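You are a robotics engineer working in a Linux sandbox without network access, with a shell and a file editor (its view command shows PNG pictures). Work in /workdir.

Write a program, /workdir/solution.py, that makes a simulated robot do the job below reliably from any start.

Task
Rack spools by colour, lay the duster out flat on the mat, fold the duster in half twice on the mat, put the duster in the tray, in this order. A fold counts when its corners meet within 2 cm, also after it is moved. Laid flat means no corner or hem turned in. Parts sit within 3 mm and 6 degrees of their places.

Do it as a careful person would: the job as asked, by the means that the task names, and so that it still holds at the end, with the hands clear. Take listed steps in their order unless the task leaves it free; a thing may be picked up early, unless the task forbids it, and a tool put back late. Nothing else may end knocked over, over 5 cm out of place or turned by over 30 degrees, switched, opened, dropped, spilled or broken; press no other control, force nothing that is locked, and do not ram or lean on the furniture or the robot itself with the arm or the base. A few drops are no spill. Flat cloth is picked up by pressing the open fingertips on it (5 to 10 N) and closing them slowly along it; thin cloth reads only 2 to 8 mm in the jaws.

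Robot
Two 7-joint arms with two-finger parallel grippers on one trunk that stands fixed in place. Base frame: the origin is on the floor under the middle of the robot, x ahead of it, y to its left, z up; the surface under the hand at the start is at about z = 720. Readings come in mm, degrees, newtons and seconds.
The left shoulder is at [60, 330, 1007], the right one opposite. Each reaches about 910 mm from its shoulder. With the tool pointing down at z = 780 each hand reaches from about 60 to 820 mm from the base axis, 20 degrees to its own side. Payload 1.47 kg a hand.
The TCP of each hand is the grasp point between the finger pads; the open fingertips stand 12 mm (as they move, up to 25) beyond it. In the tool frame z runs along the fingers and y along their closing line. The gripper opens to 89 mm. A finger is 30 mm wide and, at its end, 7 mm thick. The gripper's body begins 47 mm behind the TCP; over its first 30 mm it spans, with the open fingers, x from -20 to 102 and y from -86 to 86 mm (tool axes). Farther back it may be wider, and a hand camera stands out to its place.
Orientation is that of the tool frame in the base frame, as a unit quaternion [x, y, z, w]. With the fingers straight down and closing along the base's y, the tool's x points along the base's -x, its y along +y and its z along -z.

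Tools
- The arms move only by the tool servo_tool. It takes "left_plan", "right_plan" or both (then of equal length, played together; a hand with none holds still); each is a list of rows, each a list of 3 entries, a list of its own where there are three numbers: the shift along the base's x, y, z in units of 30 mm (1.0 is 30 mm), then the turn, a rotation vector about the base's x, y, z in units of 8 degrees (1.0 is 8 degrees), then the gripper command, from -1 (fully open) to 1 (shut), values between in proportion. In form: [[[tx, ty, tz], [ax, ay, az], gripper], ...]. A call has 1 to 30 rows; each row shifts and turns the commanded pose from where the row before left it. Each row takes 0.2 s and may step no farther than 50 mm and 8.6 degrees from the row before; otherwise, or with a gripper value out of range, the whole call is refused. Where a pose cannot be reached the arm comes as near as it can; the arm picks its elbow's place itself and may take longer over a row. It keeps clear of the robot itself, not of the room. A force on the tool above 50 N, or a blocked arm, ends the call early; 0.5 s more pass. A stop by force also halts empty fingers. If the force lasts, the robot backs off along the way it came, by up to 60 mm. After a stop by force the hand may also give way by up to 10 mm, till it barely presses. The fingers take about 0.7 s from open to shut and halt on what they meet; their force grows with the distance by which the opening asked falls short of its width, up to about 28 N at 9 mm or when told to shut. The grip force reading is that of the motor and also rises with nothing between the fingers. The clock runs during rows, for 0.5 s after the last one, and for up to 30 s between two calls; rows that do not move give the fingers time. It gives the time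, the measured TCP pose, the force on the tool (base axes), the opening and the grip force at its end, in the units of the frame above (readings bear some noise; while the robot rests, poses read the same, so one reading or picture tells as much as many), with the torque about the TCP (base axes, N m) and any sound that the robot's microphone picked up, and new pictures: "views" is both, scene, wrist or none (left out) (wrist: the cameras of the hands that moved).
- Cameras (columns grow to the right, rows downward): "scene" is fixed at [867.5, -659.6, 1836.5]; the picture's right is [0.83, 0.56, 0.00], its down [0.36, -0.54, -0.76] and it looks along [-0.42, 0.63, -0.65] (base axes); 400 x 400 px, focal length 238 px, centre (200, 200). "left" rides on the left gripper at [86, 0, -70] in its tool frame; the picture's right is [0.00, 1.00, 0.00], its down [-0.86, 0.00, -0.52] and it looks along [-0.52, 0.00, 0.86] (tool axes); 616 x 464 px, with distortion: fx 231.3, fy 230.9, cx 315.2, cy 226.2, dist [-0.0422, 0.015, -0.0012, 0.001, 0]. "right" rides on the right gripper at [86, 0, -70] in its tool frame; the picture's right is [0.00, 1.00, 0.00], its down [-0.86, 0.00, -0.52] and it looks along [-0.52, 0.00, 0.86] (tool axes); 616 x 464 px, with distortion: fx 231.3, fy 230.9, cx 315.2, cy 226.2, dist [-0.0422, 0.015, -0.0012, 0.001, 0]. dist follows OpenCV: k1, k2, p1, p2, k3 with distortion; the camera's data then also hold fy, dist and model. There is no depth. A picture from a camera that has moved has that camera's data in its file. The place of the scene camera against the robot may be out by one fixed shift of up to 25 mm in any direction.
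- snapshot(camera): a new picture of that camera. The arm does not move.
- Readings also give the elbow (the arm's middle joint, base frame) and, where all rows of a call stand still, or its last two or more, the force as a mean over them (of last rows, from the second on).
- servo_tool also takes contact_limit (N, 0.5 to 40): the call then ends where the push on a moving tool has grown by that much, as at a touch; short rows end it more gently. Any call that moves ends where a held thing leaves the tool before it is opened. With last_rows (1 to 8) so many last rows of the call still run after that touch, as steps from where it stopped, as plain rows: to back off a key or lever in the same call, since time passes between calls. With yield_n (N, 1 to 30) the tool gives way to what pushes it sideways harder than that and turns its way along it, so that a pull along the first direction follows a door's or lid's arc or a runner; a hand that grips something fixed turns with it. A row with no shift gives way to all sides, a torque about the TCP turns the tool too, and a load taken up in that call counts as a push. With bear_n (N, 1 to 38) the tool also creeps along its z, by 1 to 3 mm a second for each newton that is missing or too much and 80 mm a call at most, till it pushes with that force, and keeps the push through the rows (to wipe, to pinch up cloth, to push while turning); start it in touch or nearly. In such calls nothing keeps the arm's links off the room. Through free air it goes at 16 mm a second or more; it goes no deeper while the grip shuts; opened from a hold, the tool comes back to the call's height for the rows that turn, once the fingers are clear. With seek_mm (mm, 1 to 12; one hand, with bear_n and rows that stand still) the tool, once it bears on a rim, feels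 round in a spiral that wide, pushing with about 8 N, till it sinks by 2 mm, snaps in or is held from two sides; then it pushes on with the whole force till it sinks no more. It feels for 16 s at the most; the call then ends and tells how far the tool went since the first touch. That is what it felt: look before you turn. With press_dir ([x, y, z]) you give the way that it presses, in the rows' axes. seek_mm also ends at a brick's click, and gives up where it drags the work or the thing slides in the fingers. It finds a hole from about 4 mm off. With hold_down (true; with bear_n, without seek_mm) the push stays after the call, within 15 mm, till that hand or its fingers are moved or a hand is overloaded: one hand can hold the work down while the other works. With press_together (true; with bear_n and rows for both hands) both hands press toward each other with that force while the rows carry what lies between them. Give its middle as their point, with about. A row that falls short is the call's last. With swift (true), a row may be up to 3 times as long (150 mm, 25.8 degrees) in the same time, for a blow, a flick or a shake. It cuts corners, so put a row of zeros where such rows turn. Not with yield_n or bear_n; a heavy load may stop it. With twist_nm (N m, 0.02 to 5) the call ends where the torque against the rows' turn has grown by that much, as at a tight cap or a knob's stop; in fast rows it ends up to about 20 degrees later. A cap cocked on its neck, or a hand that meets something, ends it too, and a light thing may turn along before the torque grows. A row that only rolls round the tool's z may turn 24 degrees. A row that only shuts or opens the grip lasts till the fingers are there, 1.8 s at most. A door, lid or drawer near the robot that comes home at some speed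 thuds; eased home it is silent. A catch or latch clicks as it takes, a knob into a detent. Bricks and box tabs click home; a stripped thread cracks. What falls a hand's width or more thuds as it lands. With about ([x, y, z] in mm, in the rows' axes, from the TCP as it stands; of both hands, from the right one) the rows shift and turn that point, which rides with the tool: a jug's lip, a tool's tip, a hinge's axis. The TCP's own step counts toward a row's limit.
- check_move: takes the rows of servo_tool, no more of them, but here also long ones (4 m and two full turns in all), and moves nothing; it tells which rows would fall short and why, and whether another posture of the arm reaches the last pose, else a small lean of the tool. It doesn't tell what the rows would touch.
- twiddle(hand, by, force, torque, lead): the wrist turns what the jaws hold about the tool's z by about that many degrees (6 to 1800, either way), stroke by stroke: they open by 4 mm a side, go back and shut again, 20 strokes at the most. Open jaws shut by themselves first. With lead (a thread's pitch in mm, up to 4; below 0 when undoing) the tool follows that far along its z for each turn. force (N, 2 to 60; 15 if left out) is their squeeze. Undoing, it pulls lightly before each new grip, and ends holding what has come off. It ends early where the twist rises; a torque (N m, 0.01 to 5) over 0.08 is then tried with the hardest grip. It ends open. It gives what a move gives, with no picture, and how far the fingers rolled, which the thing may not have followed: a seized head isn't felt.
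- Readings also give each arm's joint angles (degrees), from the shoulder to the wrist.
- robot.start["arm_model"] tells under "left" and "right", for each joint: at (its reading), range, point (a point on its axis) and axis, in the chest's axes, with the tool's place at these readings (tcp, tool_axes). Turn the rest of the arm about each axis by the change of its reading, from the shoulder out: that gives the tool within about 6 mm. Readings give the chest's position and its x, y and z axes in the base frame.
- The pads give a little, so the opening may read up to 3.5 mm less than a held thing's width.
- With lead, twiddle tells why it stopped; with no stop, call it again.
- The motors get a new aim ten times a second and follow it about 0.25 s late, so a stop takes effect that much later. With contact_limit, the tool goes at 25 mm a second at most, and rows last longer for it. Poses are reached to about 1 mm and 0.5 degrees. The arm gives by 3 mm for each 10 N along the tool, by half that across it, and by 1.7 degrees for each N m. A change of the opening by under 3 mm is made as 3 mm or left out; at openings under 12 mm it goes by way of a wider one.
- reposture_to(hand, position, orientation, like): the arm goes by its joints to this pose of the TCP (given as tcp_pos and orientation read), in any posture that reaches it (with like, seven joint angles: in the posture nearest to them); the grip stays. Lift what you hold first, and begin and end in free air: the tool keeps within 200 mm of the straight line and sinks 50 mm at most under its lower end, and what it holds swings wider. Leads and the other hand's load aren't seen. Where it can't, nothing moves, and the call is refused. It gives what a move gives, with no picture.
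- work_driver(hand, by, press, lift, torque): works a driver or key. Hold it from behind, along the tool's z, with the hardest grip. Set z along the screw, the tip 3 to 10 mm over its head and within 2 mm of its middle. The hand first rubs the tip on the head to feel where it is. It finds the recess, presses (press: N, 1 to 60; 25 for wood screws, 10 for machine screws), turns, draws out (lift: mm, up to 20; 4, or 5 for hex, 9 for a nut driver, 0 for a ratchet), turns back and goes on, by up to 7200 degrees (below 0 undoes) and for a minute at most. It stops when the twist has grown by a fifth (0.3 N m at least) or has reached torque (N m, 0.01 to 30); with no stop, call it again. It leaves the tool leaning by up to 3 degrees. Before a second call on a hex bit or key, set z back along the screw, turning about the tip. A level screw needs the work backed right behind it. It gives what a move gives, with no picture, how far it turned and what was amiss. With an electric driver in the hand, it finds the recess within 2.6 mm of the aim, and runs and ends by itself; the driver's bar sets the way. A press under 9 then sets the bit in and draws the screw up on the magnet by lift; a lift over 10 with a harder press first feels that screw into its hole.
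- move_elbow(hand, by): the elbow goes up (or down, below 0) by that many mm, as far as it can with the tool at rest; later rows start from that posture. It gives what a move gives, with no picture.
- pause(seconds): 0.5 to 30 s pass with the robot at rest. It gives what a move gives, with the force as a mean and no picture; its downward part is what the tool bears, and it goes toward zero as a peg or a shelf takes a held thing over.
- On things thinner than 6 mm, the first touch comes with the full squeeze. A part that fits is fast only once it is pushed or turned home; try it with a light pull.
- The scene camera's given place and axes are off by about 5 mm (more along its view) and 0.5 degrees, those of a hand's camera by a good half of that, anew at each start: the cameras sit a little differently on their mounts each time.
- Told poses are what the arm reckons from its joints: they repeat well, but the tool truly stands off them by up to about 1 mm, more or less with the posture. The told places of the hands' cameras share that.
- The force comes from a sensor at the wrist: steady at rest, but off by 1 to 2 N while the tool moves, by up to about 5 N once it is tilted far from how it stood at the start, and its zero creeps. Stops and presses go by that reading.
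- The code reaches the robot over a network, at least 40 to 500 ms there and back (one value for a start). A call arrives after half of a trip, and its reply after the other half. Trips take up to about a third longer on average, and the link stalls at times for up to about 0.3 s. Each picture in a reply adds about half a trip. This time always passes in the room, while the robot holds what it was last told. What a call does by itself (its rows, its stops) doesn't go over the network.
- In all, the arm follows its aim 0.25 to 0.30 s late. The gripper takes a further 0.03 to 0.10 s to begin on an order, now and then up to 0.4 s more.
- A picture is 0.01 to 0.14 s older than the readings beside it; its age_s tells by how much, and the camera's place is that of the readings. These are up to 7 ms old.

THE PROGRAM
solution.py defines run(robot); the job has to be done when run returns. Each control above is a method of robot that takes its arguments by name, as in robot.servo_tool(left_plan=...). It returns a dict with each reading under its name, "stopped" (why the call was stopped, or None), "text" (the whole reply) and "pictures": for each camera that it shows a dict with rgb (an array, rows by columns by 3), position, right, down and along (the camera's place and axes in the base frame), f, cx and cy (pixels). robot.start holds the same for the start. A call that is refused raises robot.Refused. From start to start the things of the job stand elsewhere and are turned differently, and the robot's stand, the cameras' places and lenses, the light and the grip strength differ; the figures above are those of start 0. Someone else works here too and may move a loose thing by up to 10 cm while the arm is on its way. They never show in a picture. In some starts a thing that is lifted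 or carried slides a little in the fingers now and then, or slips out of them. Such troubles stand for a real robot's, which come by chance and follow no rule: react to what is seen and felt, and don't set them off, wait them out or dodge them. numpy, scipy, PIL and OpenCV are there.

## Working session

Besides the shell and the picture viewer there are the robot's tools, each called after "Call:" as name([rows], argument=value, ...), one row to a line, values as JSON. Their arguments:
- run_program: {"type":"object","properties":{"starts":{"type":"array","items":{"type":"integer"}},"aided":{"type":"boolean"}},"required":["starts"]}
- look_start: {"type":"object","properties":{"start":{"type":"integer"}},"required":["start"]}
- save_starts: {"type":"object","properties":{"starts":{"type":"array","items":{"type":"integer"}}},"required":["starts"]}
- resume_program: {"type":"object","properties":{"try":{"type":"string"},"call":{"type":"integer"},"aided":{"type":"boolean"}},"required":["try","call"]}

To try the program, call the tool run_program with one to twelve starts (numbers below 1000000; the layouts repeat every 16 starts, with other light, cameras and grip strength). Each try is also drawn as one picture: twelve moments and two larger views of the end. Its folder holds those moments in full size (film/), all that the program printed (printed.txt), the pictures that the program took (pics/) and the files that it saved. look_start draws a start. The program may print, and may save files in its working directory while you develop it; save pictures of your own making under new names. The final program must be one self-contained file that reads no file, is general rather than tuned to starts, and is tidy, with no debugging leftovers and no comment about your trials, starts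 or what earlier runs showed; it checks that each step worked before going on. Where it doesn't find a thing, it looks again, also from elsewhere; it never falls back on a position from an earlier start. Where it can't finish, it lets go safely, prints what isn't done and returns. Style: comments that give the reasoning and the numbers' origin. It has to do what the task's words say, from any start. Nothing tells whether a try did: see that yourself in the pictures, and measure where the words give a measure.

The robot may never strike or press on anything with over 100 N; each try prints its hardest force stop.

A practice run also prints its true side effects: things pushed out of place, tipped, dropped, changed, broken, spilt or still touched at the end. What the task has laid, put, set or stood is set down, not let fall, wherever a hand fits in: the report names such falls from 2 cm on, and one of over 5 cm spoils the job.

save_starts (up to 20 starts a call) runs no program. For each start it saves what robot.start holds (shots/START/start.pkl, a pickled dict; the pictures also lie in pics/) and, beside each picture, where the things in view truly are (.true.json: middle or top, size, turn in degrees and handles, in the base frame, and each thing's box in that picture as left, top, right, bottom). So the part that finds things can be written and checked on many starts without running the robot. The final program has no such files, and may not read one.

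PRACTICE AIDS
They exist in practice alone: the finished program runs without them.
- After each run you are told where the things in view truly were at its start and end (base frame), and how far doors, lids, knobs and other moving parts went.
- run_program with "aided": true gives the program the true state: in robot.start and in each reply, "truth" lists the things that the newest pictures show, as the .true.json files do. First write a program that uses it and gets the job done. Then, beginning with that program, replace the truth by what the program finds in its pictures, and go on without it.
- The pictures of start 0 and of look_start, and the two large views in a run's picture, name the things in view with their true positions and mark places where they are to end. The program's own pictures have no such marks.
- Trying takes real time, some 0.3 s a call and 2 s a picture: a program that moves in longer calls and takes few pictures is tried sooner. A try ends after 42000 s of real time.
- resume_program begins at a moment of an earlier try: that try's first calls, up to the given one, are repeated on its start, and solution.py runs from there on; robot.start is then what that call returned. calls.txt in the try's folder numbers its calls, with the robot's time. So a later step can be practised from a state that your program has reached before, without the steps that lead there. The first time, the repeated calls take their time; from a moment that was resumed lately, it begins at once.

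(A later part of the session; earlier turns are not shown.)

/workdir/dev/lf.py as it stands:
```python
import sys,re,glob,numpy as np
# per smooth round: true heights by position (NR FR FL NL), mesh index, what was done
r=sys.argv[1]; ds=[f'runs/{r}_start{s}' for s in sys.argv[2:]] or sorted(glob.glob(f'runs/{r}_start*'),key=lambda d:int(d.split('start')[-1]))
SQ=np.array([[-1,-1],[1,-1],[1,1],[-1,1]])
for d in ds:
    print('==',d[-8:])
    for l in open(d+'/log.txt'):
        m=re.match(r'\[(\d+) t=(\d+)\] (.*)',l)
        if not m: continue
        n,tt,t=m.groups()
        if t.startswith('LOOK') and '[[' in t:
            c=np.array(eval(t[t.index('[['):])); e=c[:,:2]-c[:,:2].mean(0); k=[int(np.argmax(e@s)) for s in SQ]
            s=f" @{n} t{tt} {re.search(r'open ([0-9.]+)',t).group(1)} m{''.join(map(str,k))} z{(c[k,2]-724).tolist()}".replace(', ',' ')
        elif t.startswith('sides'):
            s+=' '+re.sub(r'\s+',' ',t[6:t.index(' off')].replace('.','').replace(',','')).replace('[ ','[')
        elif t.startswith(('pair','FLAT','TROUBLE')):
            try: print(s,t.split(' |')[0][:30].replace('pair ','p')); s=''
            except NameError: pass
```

View /workdir/dev/v/a.png

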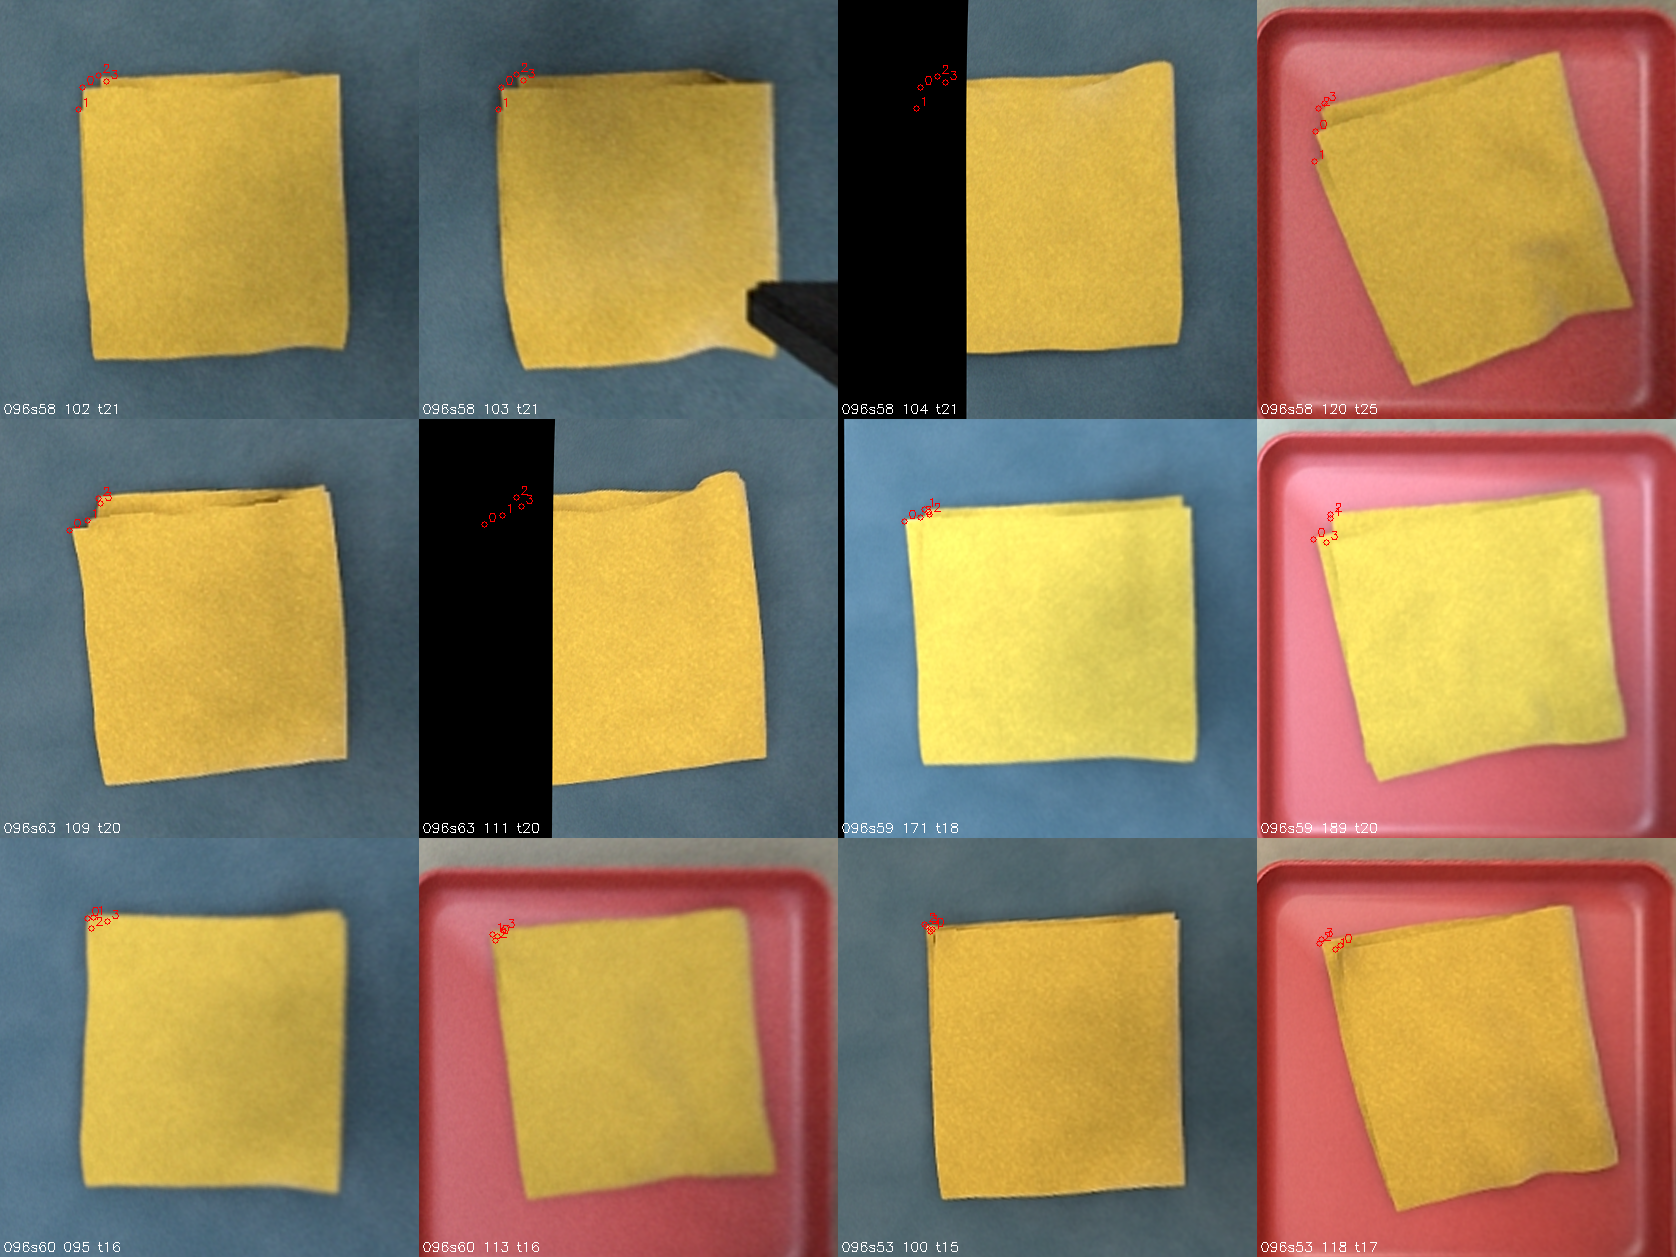

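```bash
cd /workdir; python3 dev/lf.py 096 53 58 59 63 52| cut -c1-150
```

```text
== _start53
 @76 t198 0.82 m2301 z[0 0 17 0] [229 266 285 275] dent 42 gaps [3 37 3 8] lifts [-2 -1 14 0] angles [100 110 119 115] p1un3
 @84 t218 0.98 m2301 z[0 1 13 0] [292 271 287 266] dent 3 gaps [1 0 1 2] lifts [-1 0 10 -1] angles [107 108 120 111] FLAT
 @236 t610 0.68 m0123 z[0 0 1 5] [277 145 270 283] dent 20 gaps [21 1 2 8] lifts [-3 6 2 3] angles [124 128 89 115] p1un3
 @244 t629 0.98 m0123 z[0 0 0 4] [291 271 289 270] dent 17 gaps [2 20 0 2] lifts [-1 2 -3 3] angles [122 121 104 111] proll1
 @252 t649 0.93 m0123 z[0 0 0 4] [287 263 290 273] dent 29 gaps [4 41 0 2] lifts [-1 4 -3 4] angles [126 120 101 112] p02
 @260 t666 0.95 m0123 z[0 0 0 4] [294 259 288 276] dent 25 gaps [6 37 1 0] lifts [-2 14 -3 4] angles [121 146 114 114] p1un3
 @268 t683 0.96 m0123 z[0 -3 0 4] [293 271 282 260] dent 9 gaps [1 14 0 0] lifts [-1 -5 -3 3] angles [128 132 121 108] proll1
 @276 t699 0.94 m0123 z[0 0 0 4] [290 267 283 261] dent 13 gaps [2 21 0 0] lifts [-2 1 -3 3] angles [126 129 124 109] p02
 @284 t716 0.97 m0123 z[0 0 0 4] [294 265 283 270] dent 10 gaps [3 15 1 1] lifts [-2 -2 -3 4] angles [120 127 115 115] p1un3
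 @292 t732 0.99 m0123 z[0 -3 0 5] [295 270 288 270] dent 5 gaps [2 10 1 1] lifts [-1 -4 -3 4] angles [116 134 115 109] proll1
 @300 t750 0.97 m0123 z[0 0 0 5] [292 267 288 272] dent 17 gaps [3 24 0 1] lifts [-2 4 -3 4] angles [121 117 116 107] p02
 @308 t765 0.98 m0123 z[0 0 0 5] [294 267 288 274] dent 16 gaps [3 21 0 1] lifts [-2 2 -3 3] angles [117 116 115 110] p1un3
 @316 t782 0.98 m0123 z[0 0 0 4] [294 267 288 273] dent 15 gaps [3 20 1 1] lifts [-2 1 -3 4] angles [115 122 113 110] proll1
 @324 t800 0.94 m0123 z[0 0 0 4] [289 266 290 274] dent 32 gaps [3 44 3 1] lifts [-2 1 -2 4] angles [116 126 113 112] p1un3
 @332 t817 0.97 m0123 z[0 0 0 4] [293 273 282 265] dent 8 gaps [2 15 0 0] lifts [-2 4 -4 4] angles [127 135 118 111] TROUBLE the duster does not co
== _start58
 @70 t175 0.89 m2301 z[0 7 2 0] [287 262 283 273] dent 47 gaps [5 61 1 5] lifts [-1 8 3 -1] angles [108 113 105 118] p1un3
 @78 t194 1.0 m2301 z[0 0 0 0] [293 273 295 276] dent 4 gaps [2 5 2 3] lifts [-1 0 -2 -1] angles [114 114 131 111] p12
 @86 t211 1.0 m2301 z[0 0 0 0] [295 273 296 273] dent 2 gaps [2 3 1 3] lifts [-1 -0 -1 -1] angles [112 122 118 115] FLAT
 TROUBLE the corners do not mee
 @234 t562 0.83 m0123 z[2 12 3 0] [272 252 271 262] dent 61 gaps [7 69 7 13] lifts [6 9 2 0] angles [103 180 76 132] p1un3
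 @242 t580 0.92 m0123 z[0 16 3 0] [286 279 289 266] dent 67 gaps [8 80 2 6] lifts [-1 7 1 -2] angles [113 172 98 129] p02
 @250 t596 0.92 m0123 z[0 16 3 0] [286 278 290 268] dent 65 gaps [2 76 1 5] lifts [-1 6 1 -1] angles [103 183 103 138] p13
 @258 t613 0.99 m0123 z[0 0 0 0] [288 278 295 272] dent 19 gaps [1 22 1 6] lifts [0 -0 -1 -2] angles [93 97 117 123] p02
 @266 t627 0.99 m0123 z[0 0 0 0] [288 276 296 273] dent 18 gaps [1 21 1 5] lifts [0 -0 -2 -2] angles [104 96 119 138] p13
 @274 t644 0.99 m0123 z[0 0 0 0] [289 277 296 273] dent 5 gaps [1 7 1 5] lifts [-1 -0 -2 -2] angles [108 115 115 123] p12
 @282 t659 1.0 m0123 z[0 0 0 0] [294 275 295 272] dent 1 gaps [0 4 1 3] lifts [-1 -1 -1 -1] angles [108 120 110 133] FLAT
== _start59
 @131 t382 0.79 m1230 z[2 0 9 4] [194 278 271 286] dent 17 gaps [3 5 25 4] lifts [-0 0 10 1] angles [107 115 98 103] p1un3
 @139 t401 0.92 m1230 z[3 1 4 4] [243 283 267 283] dent 19 gaps [0 0 3 1] lifts [1 -0 3 1] angles [110 100 97 99] p02
 @147 t419 0.99 m1230 z[0 0 0 2] [265 290 271 292] dent 6 gaps [1 1 3 1] lifts [-2 -1 -0 1] angles [119 117 94 102] p13
 @155 t437 1.0 m1230 z[0 0 0 2] [270 292 271 291] dent 3 gaps [0 2 3 1] lifts [-2 -1 -1 1] angles [113 107 94 103] FLAT
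 TROUBLE the corners do not mee
 @314 t864 0.8 m1230 z[1 0 0 0] [200 265 269 290] dent 21 gaps [3 14 16 8] lifts [-0 20 1 -2] angles [93 134 118 128] p1un3
 @322 t884 0.85 m1230 z[3 0 0 0] [201 264 293 300] dent 22 gaps [4 14 29 6] lifts [0 2 0 -1] angles [89 154 122 110] p02
 @330 t902 0.88 m1230 z[0 0 0 0] [225 273 284 293] dent 21 gaps [1 22 23 1] lifts [-2 16 -1 -1] angles [101 134 122 106] p13
 @338 t921 0.9 m1230 z[2 0 0 0] [230 266 287 297] dent 15 gaps [1 18 19 6] lifts [-0 3 -1 -3] angles [98 123 119 113] p02
 @346 t938 0.91 m1230 z[1 0 -1 0] [234 268 287 294] dent 14 gaps [0 17 18 4] lifts [-2 2 -2 -3] angles [105 125 121 111] p13
 @354 t956 0.95 m1230 z[1 0 1 0] [252 282 272 289] dent 5 gaps [3 9 5 4] lifts [-1 6 -0 -3] angles [103 144 117 112] proll1
 @363 t974 0.92 m1230 z[1 0 0 0] [250 269 272 294] dent 14 gaps [1 17 5 4] lifts [-1 3 -1 -4] angles [107 116 120 110] p02
 @371 t991 0.92 m1230 z[1 0 0 0] [248 269 273 293] dent 13 gaps [0 16 5 4] lifts [-1 3 -2 -3] angles [107 119 120 109] p1un3
 @379 t1007 0.92 m1230 z[1 0 0 0] [248 269 273 294] dent 13 gaps [0 13 5 4] lifts [-1 -0 -2 -3] angles [101 94 126 111] p02
 @387 t1026 0.92 m1230 z[1 0 0 0] [247 269 275 292] dent 12 gaps [1 13 5 4] lifts [-1 -1 -2 -4] angles [106 96 120 112] p13
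 @395 t1043 0.92 m1230 z[1 0 0 0] [247 270 274 293] dent 11 gaps [0 11 5 4] lifts [-2 -0 -2 -3] angles [106 97 120 107] TROUBLE the duster does not co
== _start63
 @85 t197 0.89 m2301 z[1 4 10 0] [285 265 286 268] dent 54 gaps [7 67 2 3] lifts [-0 2 8 -1] angles [113 109 83 113] p1un3
 @93 t215 1.0 m2301 z[5 0 7 0] [296 269 294 273] dent 2 gaps [2 2 2 2] lifts [4 -1 5 -0] angles [122 107 95 108] FLAT
 TROUBLE the corners do not mee
 @188 t473 0.82 m0123 z[2 13 8 0] [247 255 273 270] dent 37 gaps [8 30 26 14] lifts [1 11 10 -3] angles [108 122 105 135] p1un3
 @196 t490 0.86 m0123 z[3 3 0 0] [247 274 284 269] dent 51 gaps [2 44 25 16] lifts [3 2 12 -4] angles [112 177 108 131] p02
 @205 t508 0.86 m0123 z[2 5 0 0] [239 273 290 272] dent 45 gaps [1 36 28 15] lifts [1 2 0 -4] angles [98 185 115 132] p13
 @213 t525 0.93 m0123 z[3 0 0 0] [290 273 264 272] dent 13 gaps [1 18 5 17] lifts [2 -2 0 -3] angles [100 108 118 128] proll3
 @221 t540 0.93 m0123 z[3 0 0 0] [290 272 263 273] dent 14 gaps [1 18 5 17] lifts [2 -2 0 -3] angles [101 110 118 128] p02
 @229 t554 0.94 m0123 z[2 0 0 0] [295 269 264 274] dent 13 gaps [1 17 3 15] lifts [1 -2 2 -4] angles [98 108 120 124] p13un
 @237 t570 0.97 m0123 z[4 0 0 0] [297 267 281 273] dent 16 gaps [2 9 11 18] lifts [3 -2 1 -3] angles [104 116 120 120] proll2
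 @245 t584 0.94 m0123 z[4 0 0 0] [298 251 277 283] dent 20 gaps [1 8 13 24] lifts [2 -1 10 -3] angles [97 108 97 129] p02un
 @253 t601 0.94 m0123 z[1 0 0 0] [300 251 270 278] dent 13 gaps [0 6 4 18] lifts [-0 -1 5 -0] angles [99 112 80 126] TROUBLE the duster does not co
== _start52
 @78 t197 0.89 m2301 z[0 10 14 0] [191 320 358 273] dent 45 gaps [3 15 68 4] lifts [-0 10 13 -1] angles [107 127 127 121] p1un3
 @86 t215 1.0 m2301 z[0 3 9 0] [293 276 292 276] dent 2 gaps [0 1 2 4] lifts [-0 4 9 -1] angles [115 110 115 121] FLAT
 @238 t597 0.83 m3012 z[3 9 12 -3] [204 283 262 292] dent 12 gaps [6 3 14 10] lifts [3 3 9 -5] angles [102 137 93 155] p1un3
 @246 t614 0.9 m3012 z[4 4 10 0] [244 288 262 277] dent 7 gaps [2 2 2 3] lifts [4 4 8 -2] angles [100 106 100 126] p02
 @254 t630 0.98 m3012 z[2 4 0 0] [261 293 273 292] dent 3 gaps [0 1 0 4] lifts [1 4 -1 -2] angles [104 111 101 131] p13
 @262 t646 0.99 m3012 z[2 5 0 0] [272 294 270 287] dent 3 gaps [1 0 0 3] lifts [1 5 1 -2] angles [105 106 106 125] p03
 @270 t661 1.0 m3012 z[2 6 0 0] [274 293 274 293] dent 1 gaps [1 1 0 2] lifts [1 6 -1 -1] angles [99 111 100 127] FLAT
 TROUBLE the corners do not mee
```

```bash
cd /workdir; python3 dev/fo.py 090 | grep -E 'FLAT|packet|fold 1' | awk '/FLAT/{n=0} {n++; if(n<=4) print}' | sed 's/ top.*//; s/ NL \[.*//' ; diff <(grep -A14 'def fold_again' dev/c_cloth_090.py) <(grep -A14 'def fold_again' src/c_cloth.py)
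```

```text
s44 @137 FLAT [0, 1, 2, 3] sides [295. 275. 296. 272.] diag [399. 406.] z [10  1  1  5]
    @146 fold 1 FL-NL [11 -2 -2] FR-NR [5 5 0]
    @153 packet 1.06 18 [[-7,4,12],[-10,2,3],[-1,-9,1]]
    @163 packet released 28 [[-17,15,10],[-13,5,4],[0,-5,1]]
s44 @694 FLAT [0, 3, 2, 1] sides [276. 297. 271. 297.] diag [406. 401.] z [3 6 1 2]
    @703 fold 1 FL-NL [ 0  5 -8] FR-NR [ 2  3 -1]
    @710 packet 1.06 16 [[-4,-1,15],[0,2,1],[1,-4,0]]
    @720 packet released 17 [[-6,9,13],[1,9,2],[1,-1,1]]
s45 @144 FLAT [0, 1, 2, 3] sides [298. 278. 288. 276.] diag [404. 403.] z [5 1 6 1]
    @153 fold 1 FL-NL [3 2 0] FR-NR [11  3 -4]
    @160 packet 1.07 14 [[-11,-4,8],[-7,-1,6],[-5,-6,2]]
    @170 packet released 7 [[-1,2,6],[1,1,5],[0,-4,2]]
s46 @260 FLAT [2, 3, 0, 1] sides [292. 275. 293. 275.] diag [403. 400.] z [ 1 15  1  8]
    @269 fold 1 FL-NL [  4   3 -15] FR-NR [6 5 0]
    @276 packet 1.04 12 [[-8,0,3],[-1,-4,1],[-1,-9,0]]
    @286 packet released 18 [[-4,9,7],[3,0,1],[2,-6,0]]
s46 @436 FLAT [0, 1, 2, 3] sides [293. 274. 290. 274.] diag [405. 396.] z [ 4 11  1 16]
    @445 fold 1 FL-NL [ -1   6 -11] FR-NR [ 18   6 -12]
    @452 packet 1.05 34 [[-22,-3,18],[-12,20,5],[-9,-11,18]]
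    @462 packet released 25 [[-14,7,8],[-4,13,1],[5,-7,0]]
s46 @791 FLAT [2, 3, 0, 1] sides [293. 277. 291. 274.] diag [406. 397.] z [ 1  1  1 12]
    @800 fold 1 FL-NL [10  5  0] FR-NR [  9  14 -17]
    @807 packet 1.04 27 [[-2,7,2],[1,16,2],[-1,-11,4]]
s47 @139 FLAT [0, 1, 2, 3] sides [296. 277. 292. 273.] diag [401. 404.] z [9 1 1 4]
    @148 fold 1 FL-NL [8 0 0] FR-NR [6 3 0]
    @155 packet 1.05 16 [[-9,3,10],[-8,7,4],[-2,-7,0]]
    @165 packet released 23 [[-10,11,15],[-10,7,2],[1,-3,0]]
s48 @185 FLAT [0, 3, 2, 1] sides [275. 294. 272. 283.] diag [392. 403.] z [8 1 1 8]
    @194 fold 1 FL-NL [  5 -17   1] FR-NR [ 52 -12   0]
s48 @389 FLAT [2, 3, 0, 1] sides [296. 277. 293. 274.] diag [403. 404.] z [7 2 1 1]
    @398 fold 1 FL-NL [ 6  4 -1] FR-NR [3 7 0]
    @405 packet 1.06 13 [[-6,-8,9],[-4,-4,3],[1,-10,0]]
    @415 packet released 11 [[-4,-1,8],[6,-2,3],[1,-5,0]]
s51 @171 FLAT [0, 1, 2, 3] sides [298. 275. 295. 270.] diag [405. 400.] z [1 1 1 7]
    @180 fold 1 FL-NL [6 2 0] FR-NR [ 6 13  0]
    @187 packet 1.08 19 [[-10,-15,6],[-8,-11,5],[-3,-15,0]]
    @197 packet released 11 [[-8,0,5],[-6,-3,6],[1,-5,0]]
s53 @161 FLAT [0, 1, 2, 3] sides [291. 275. 294. 273.] diag [396. 406.] z [1 1 1 2]
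    @170 fold 1 FL-NL [5 2 0] FR-NR [ 1 -1  0]
    @177 packet 1.04 32 [[-3,6,9],[3,29,12],[-3,0,0]]
    @187 packet released 28 [[-2,23,12],[1,25,11],[-1,-1,0]]
s53 @324 FLAT [0, 3, 2, 1] sides [275. 292. 255. 290.] diag [393. 394.] z [ 1  1 13 22]
    @333 fold 1 FL-NL [ 9 -4 -1] FR-NR [ 45  -3 -21]
    @340 packet 1.06 44 [[-20,1,27],[-25,5,23],[-34,-3,28]]
s53 @522 FLAT [0, 1, 2, 3] sides [298. 276. 285. 271.] diag [401. 399.] z [ 6  1  6 19]
    @531 fold 1 FL-NL [3 8 3] FR-NR [  9   8 -26]
s53 @643 FLAT [0, 1, 2, 3] sides [296. 274. 288. 271.] diag [401. 398.] z [ 5  1  1 19]
    @652 fold 1 FL-NL [4 8 0] FR-NR [ 22   7 -22]
s54 @137 FLAT [0, 1, 2, 3] sides [295. 278. 287. 269.] diag [398. 400.] z [14  1  1 15]
    @146 fold 1 FL-NL [ 21  -2 -11] FR-NR [ 16   7 -14]
    @153 packet 1.02 31 [[-10,9,28],[-14,0,20],[-14,-7,15]]
    @163 packet released 24 [[1,13,20],[-3,6,10],[-2,-2,1]]
s55 @164 FLAT [0, 1, 2, 3] sides [299. 279. 295. 275.] diag [407. 405.] z [1 1 1 3]
    @173 fold 1 FL-NL [5 4 0] FR-NR [5 6 0]
    @180 packet 1.08 13 [[-11,-5,3],[-8,3,2],[-1,-8,0]]
    @190 packet released 10 [[-8,5,3],[-6,0,1],[-1,-2,1]]
10c10
<             xy = grip + v * radius * (c - 1) + u * (5 * deg / 180 - radius * s * np.cos(np.radians(25)))
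---
>             xy = grip + v * radius * (c - 1) + u * (9 * deg / 180 - radius * s * np.cos(np.radians(25)))
```

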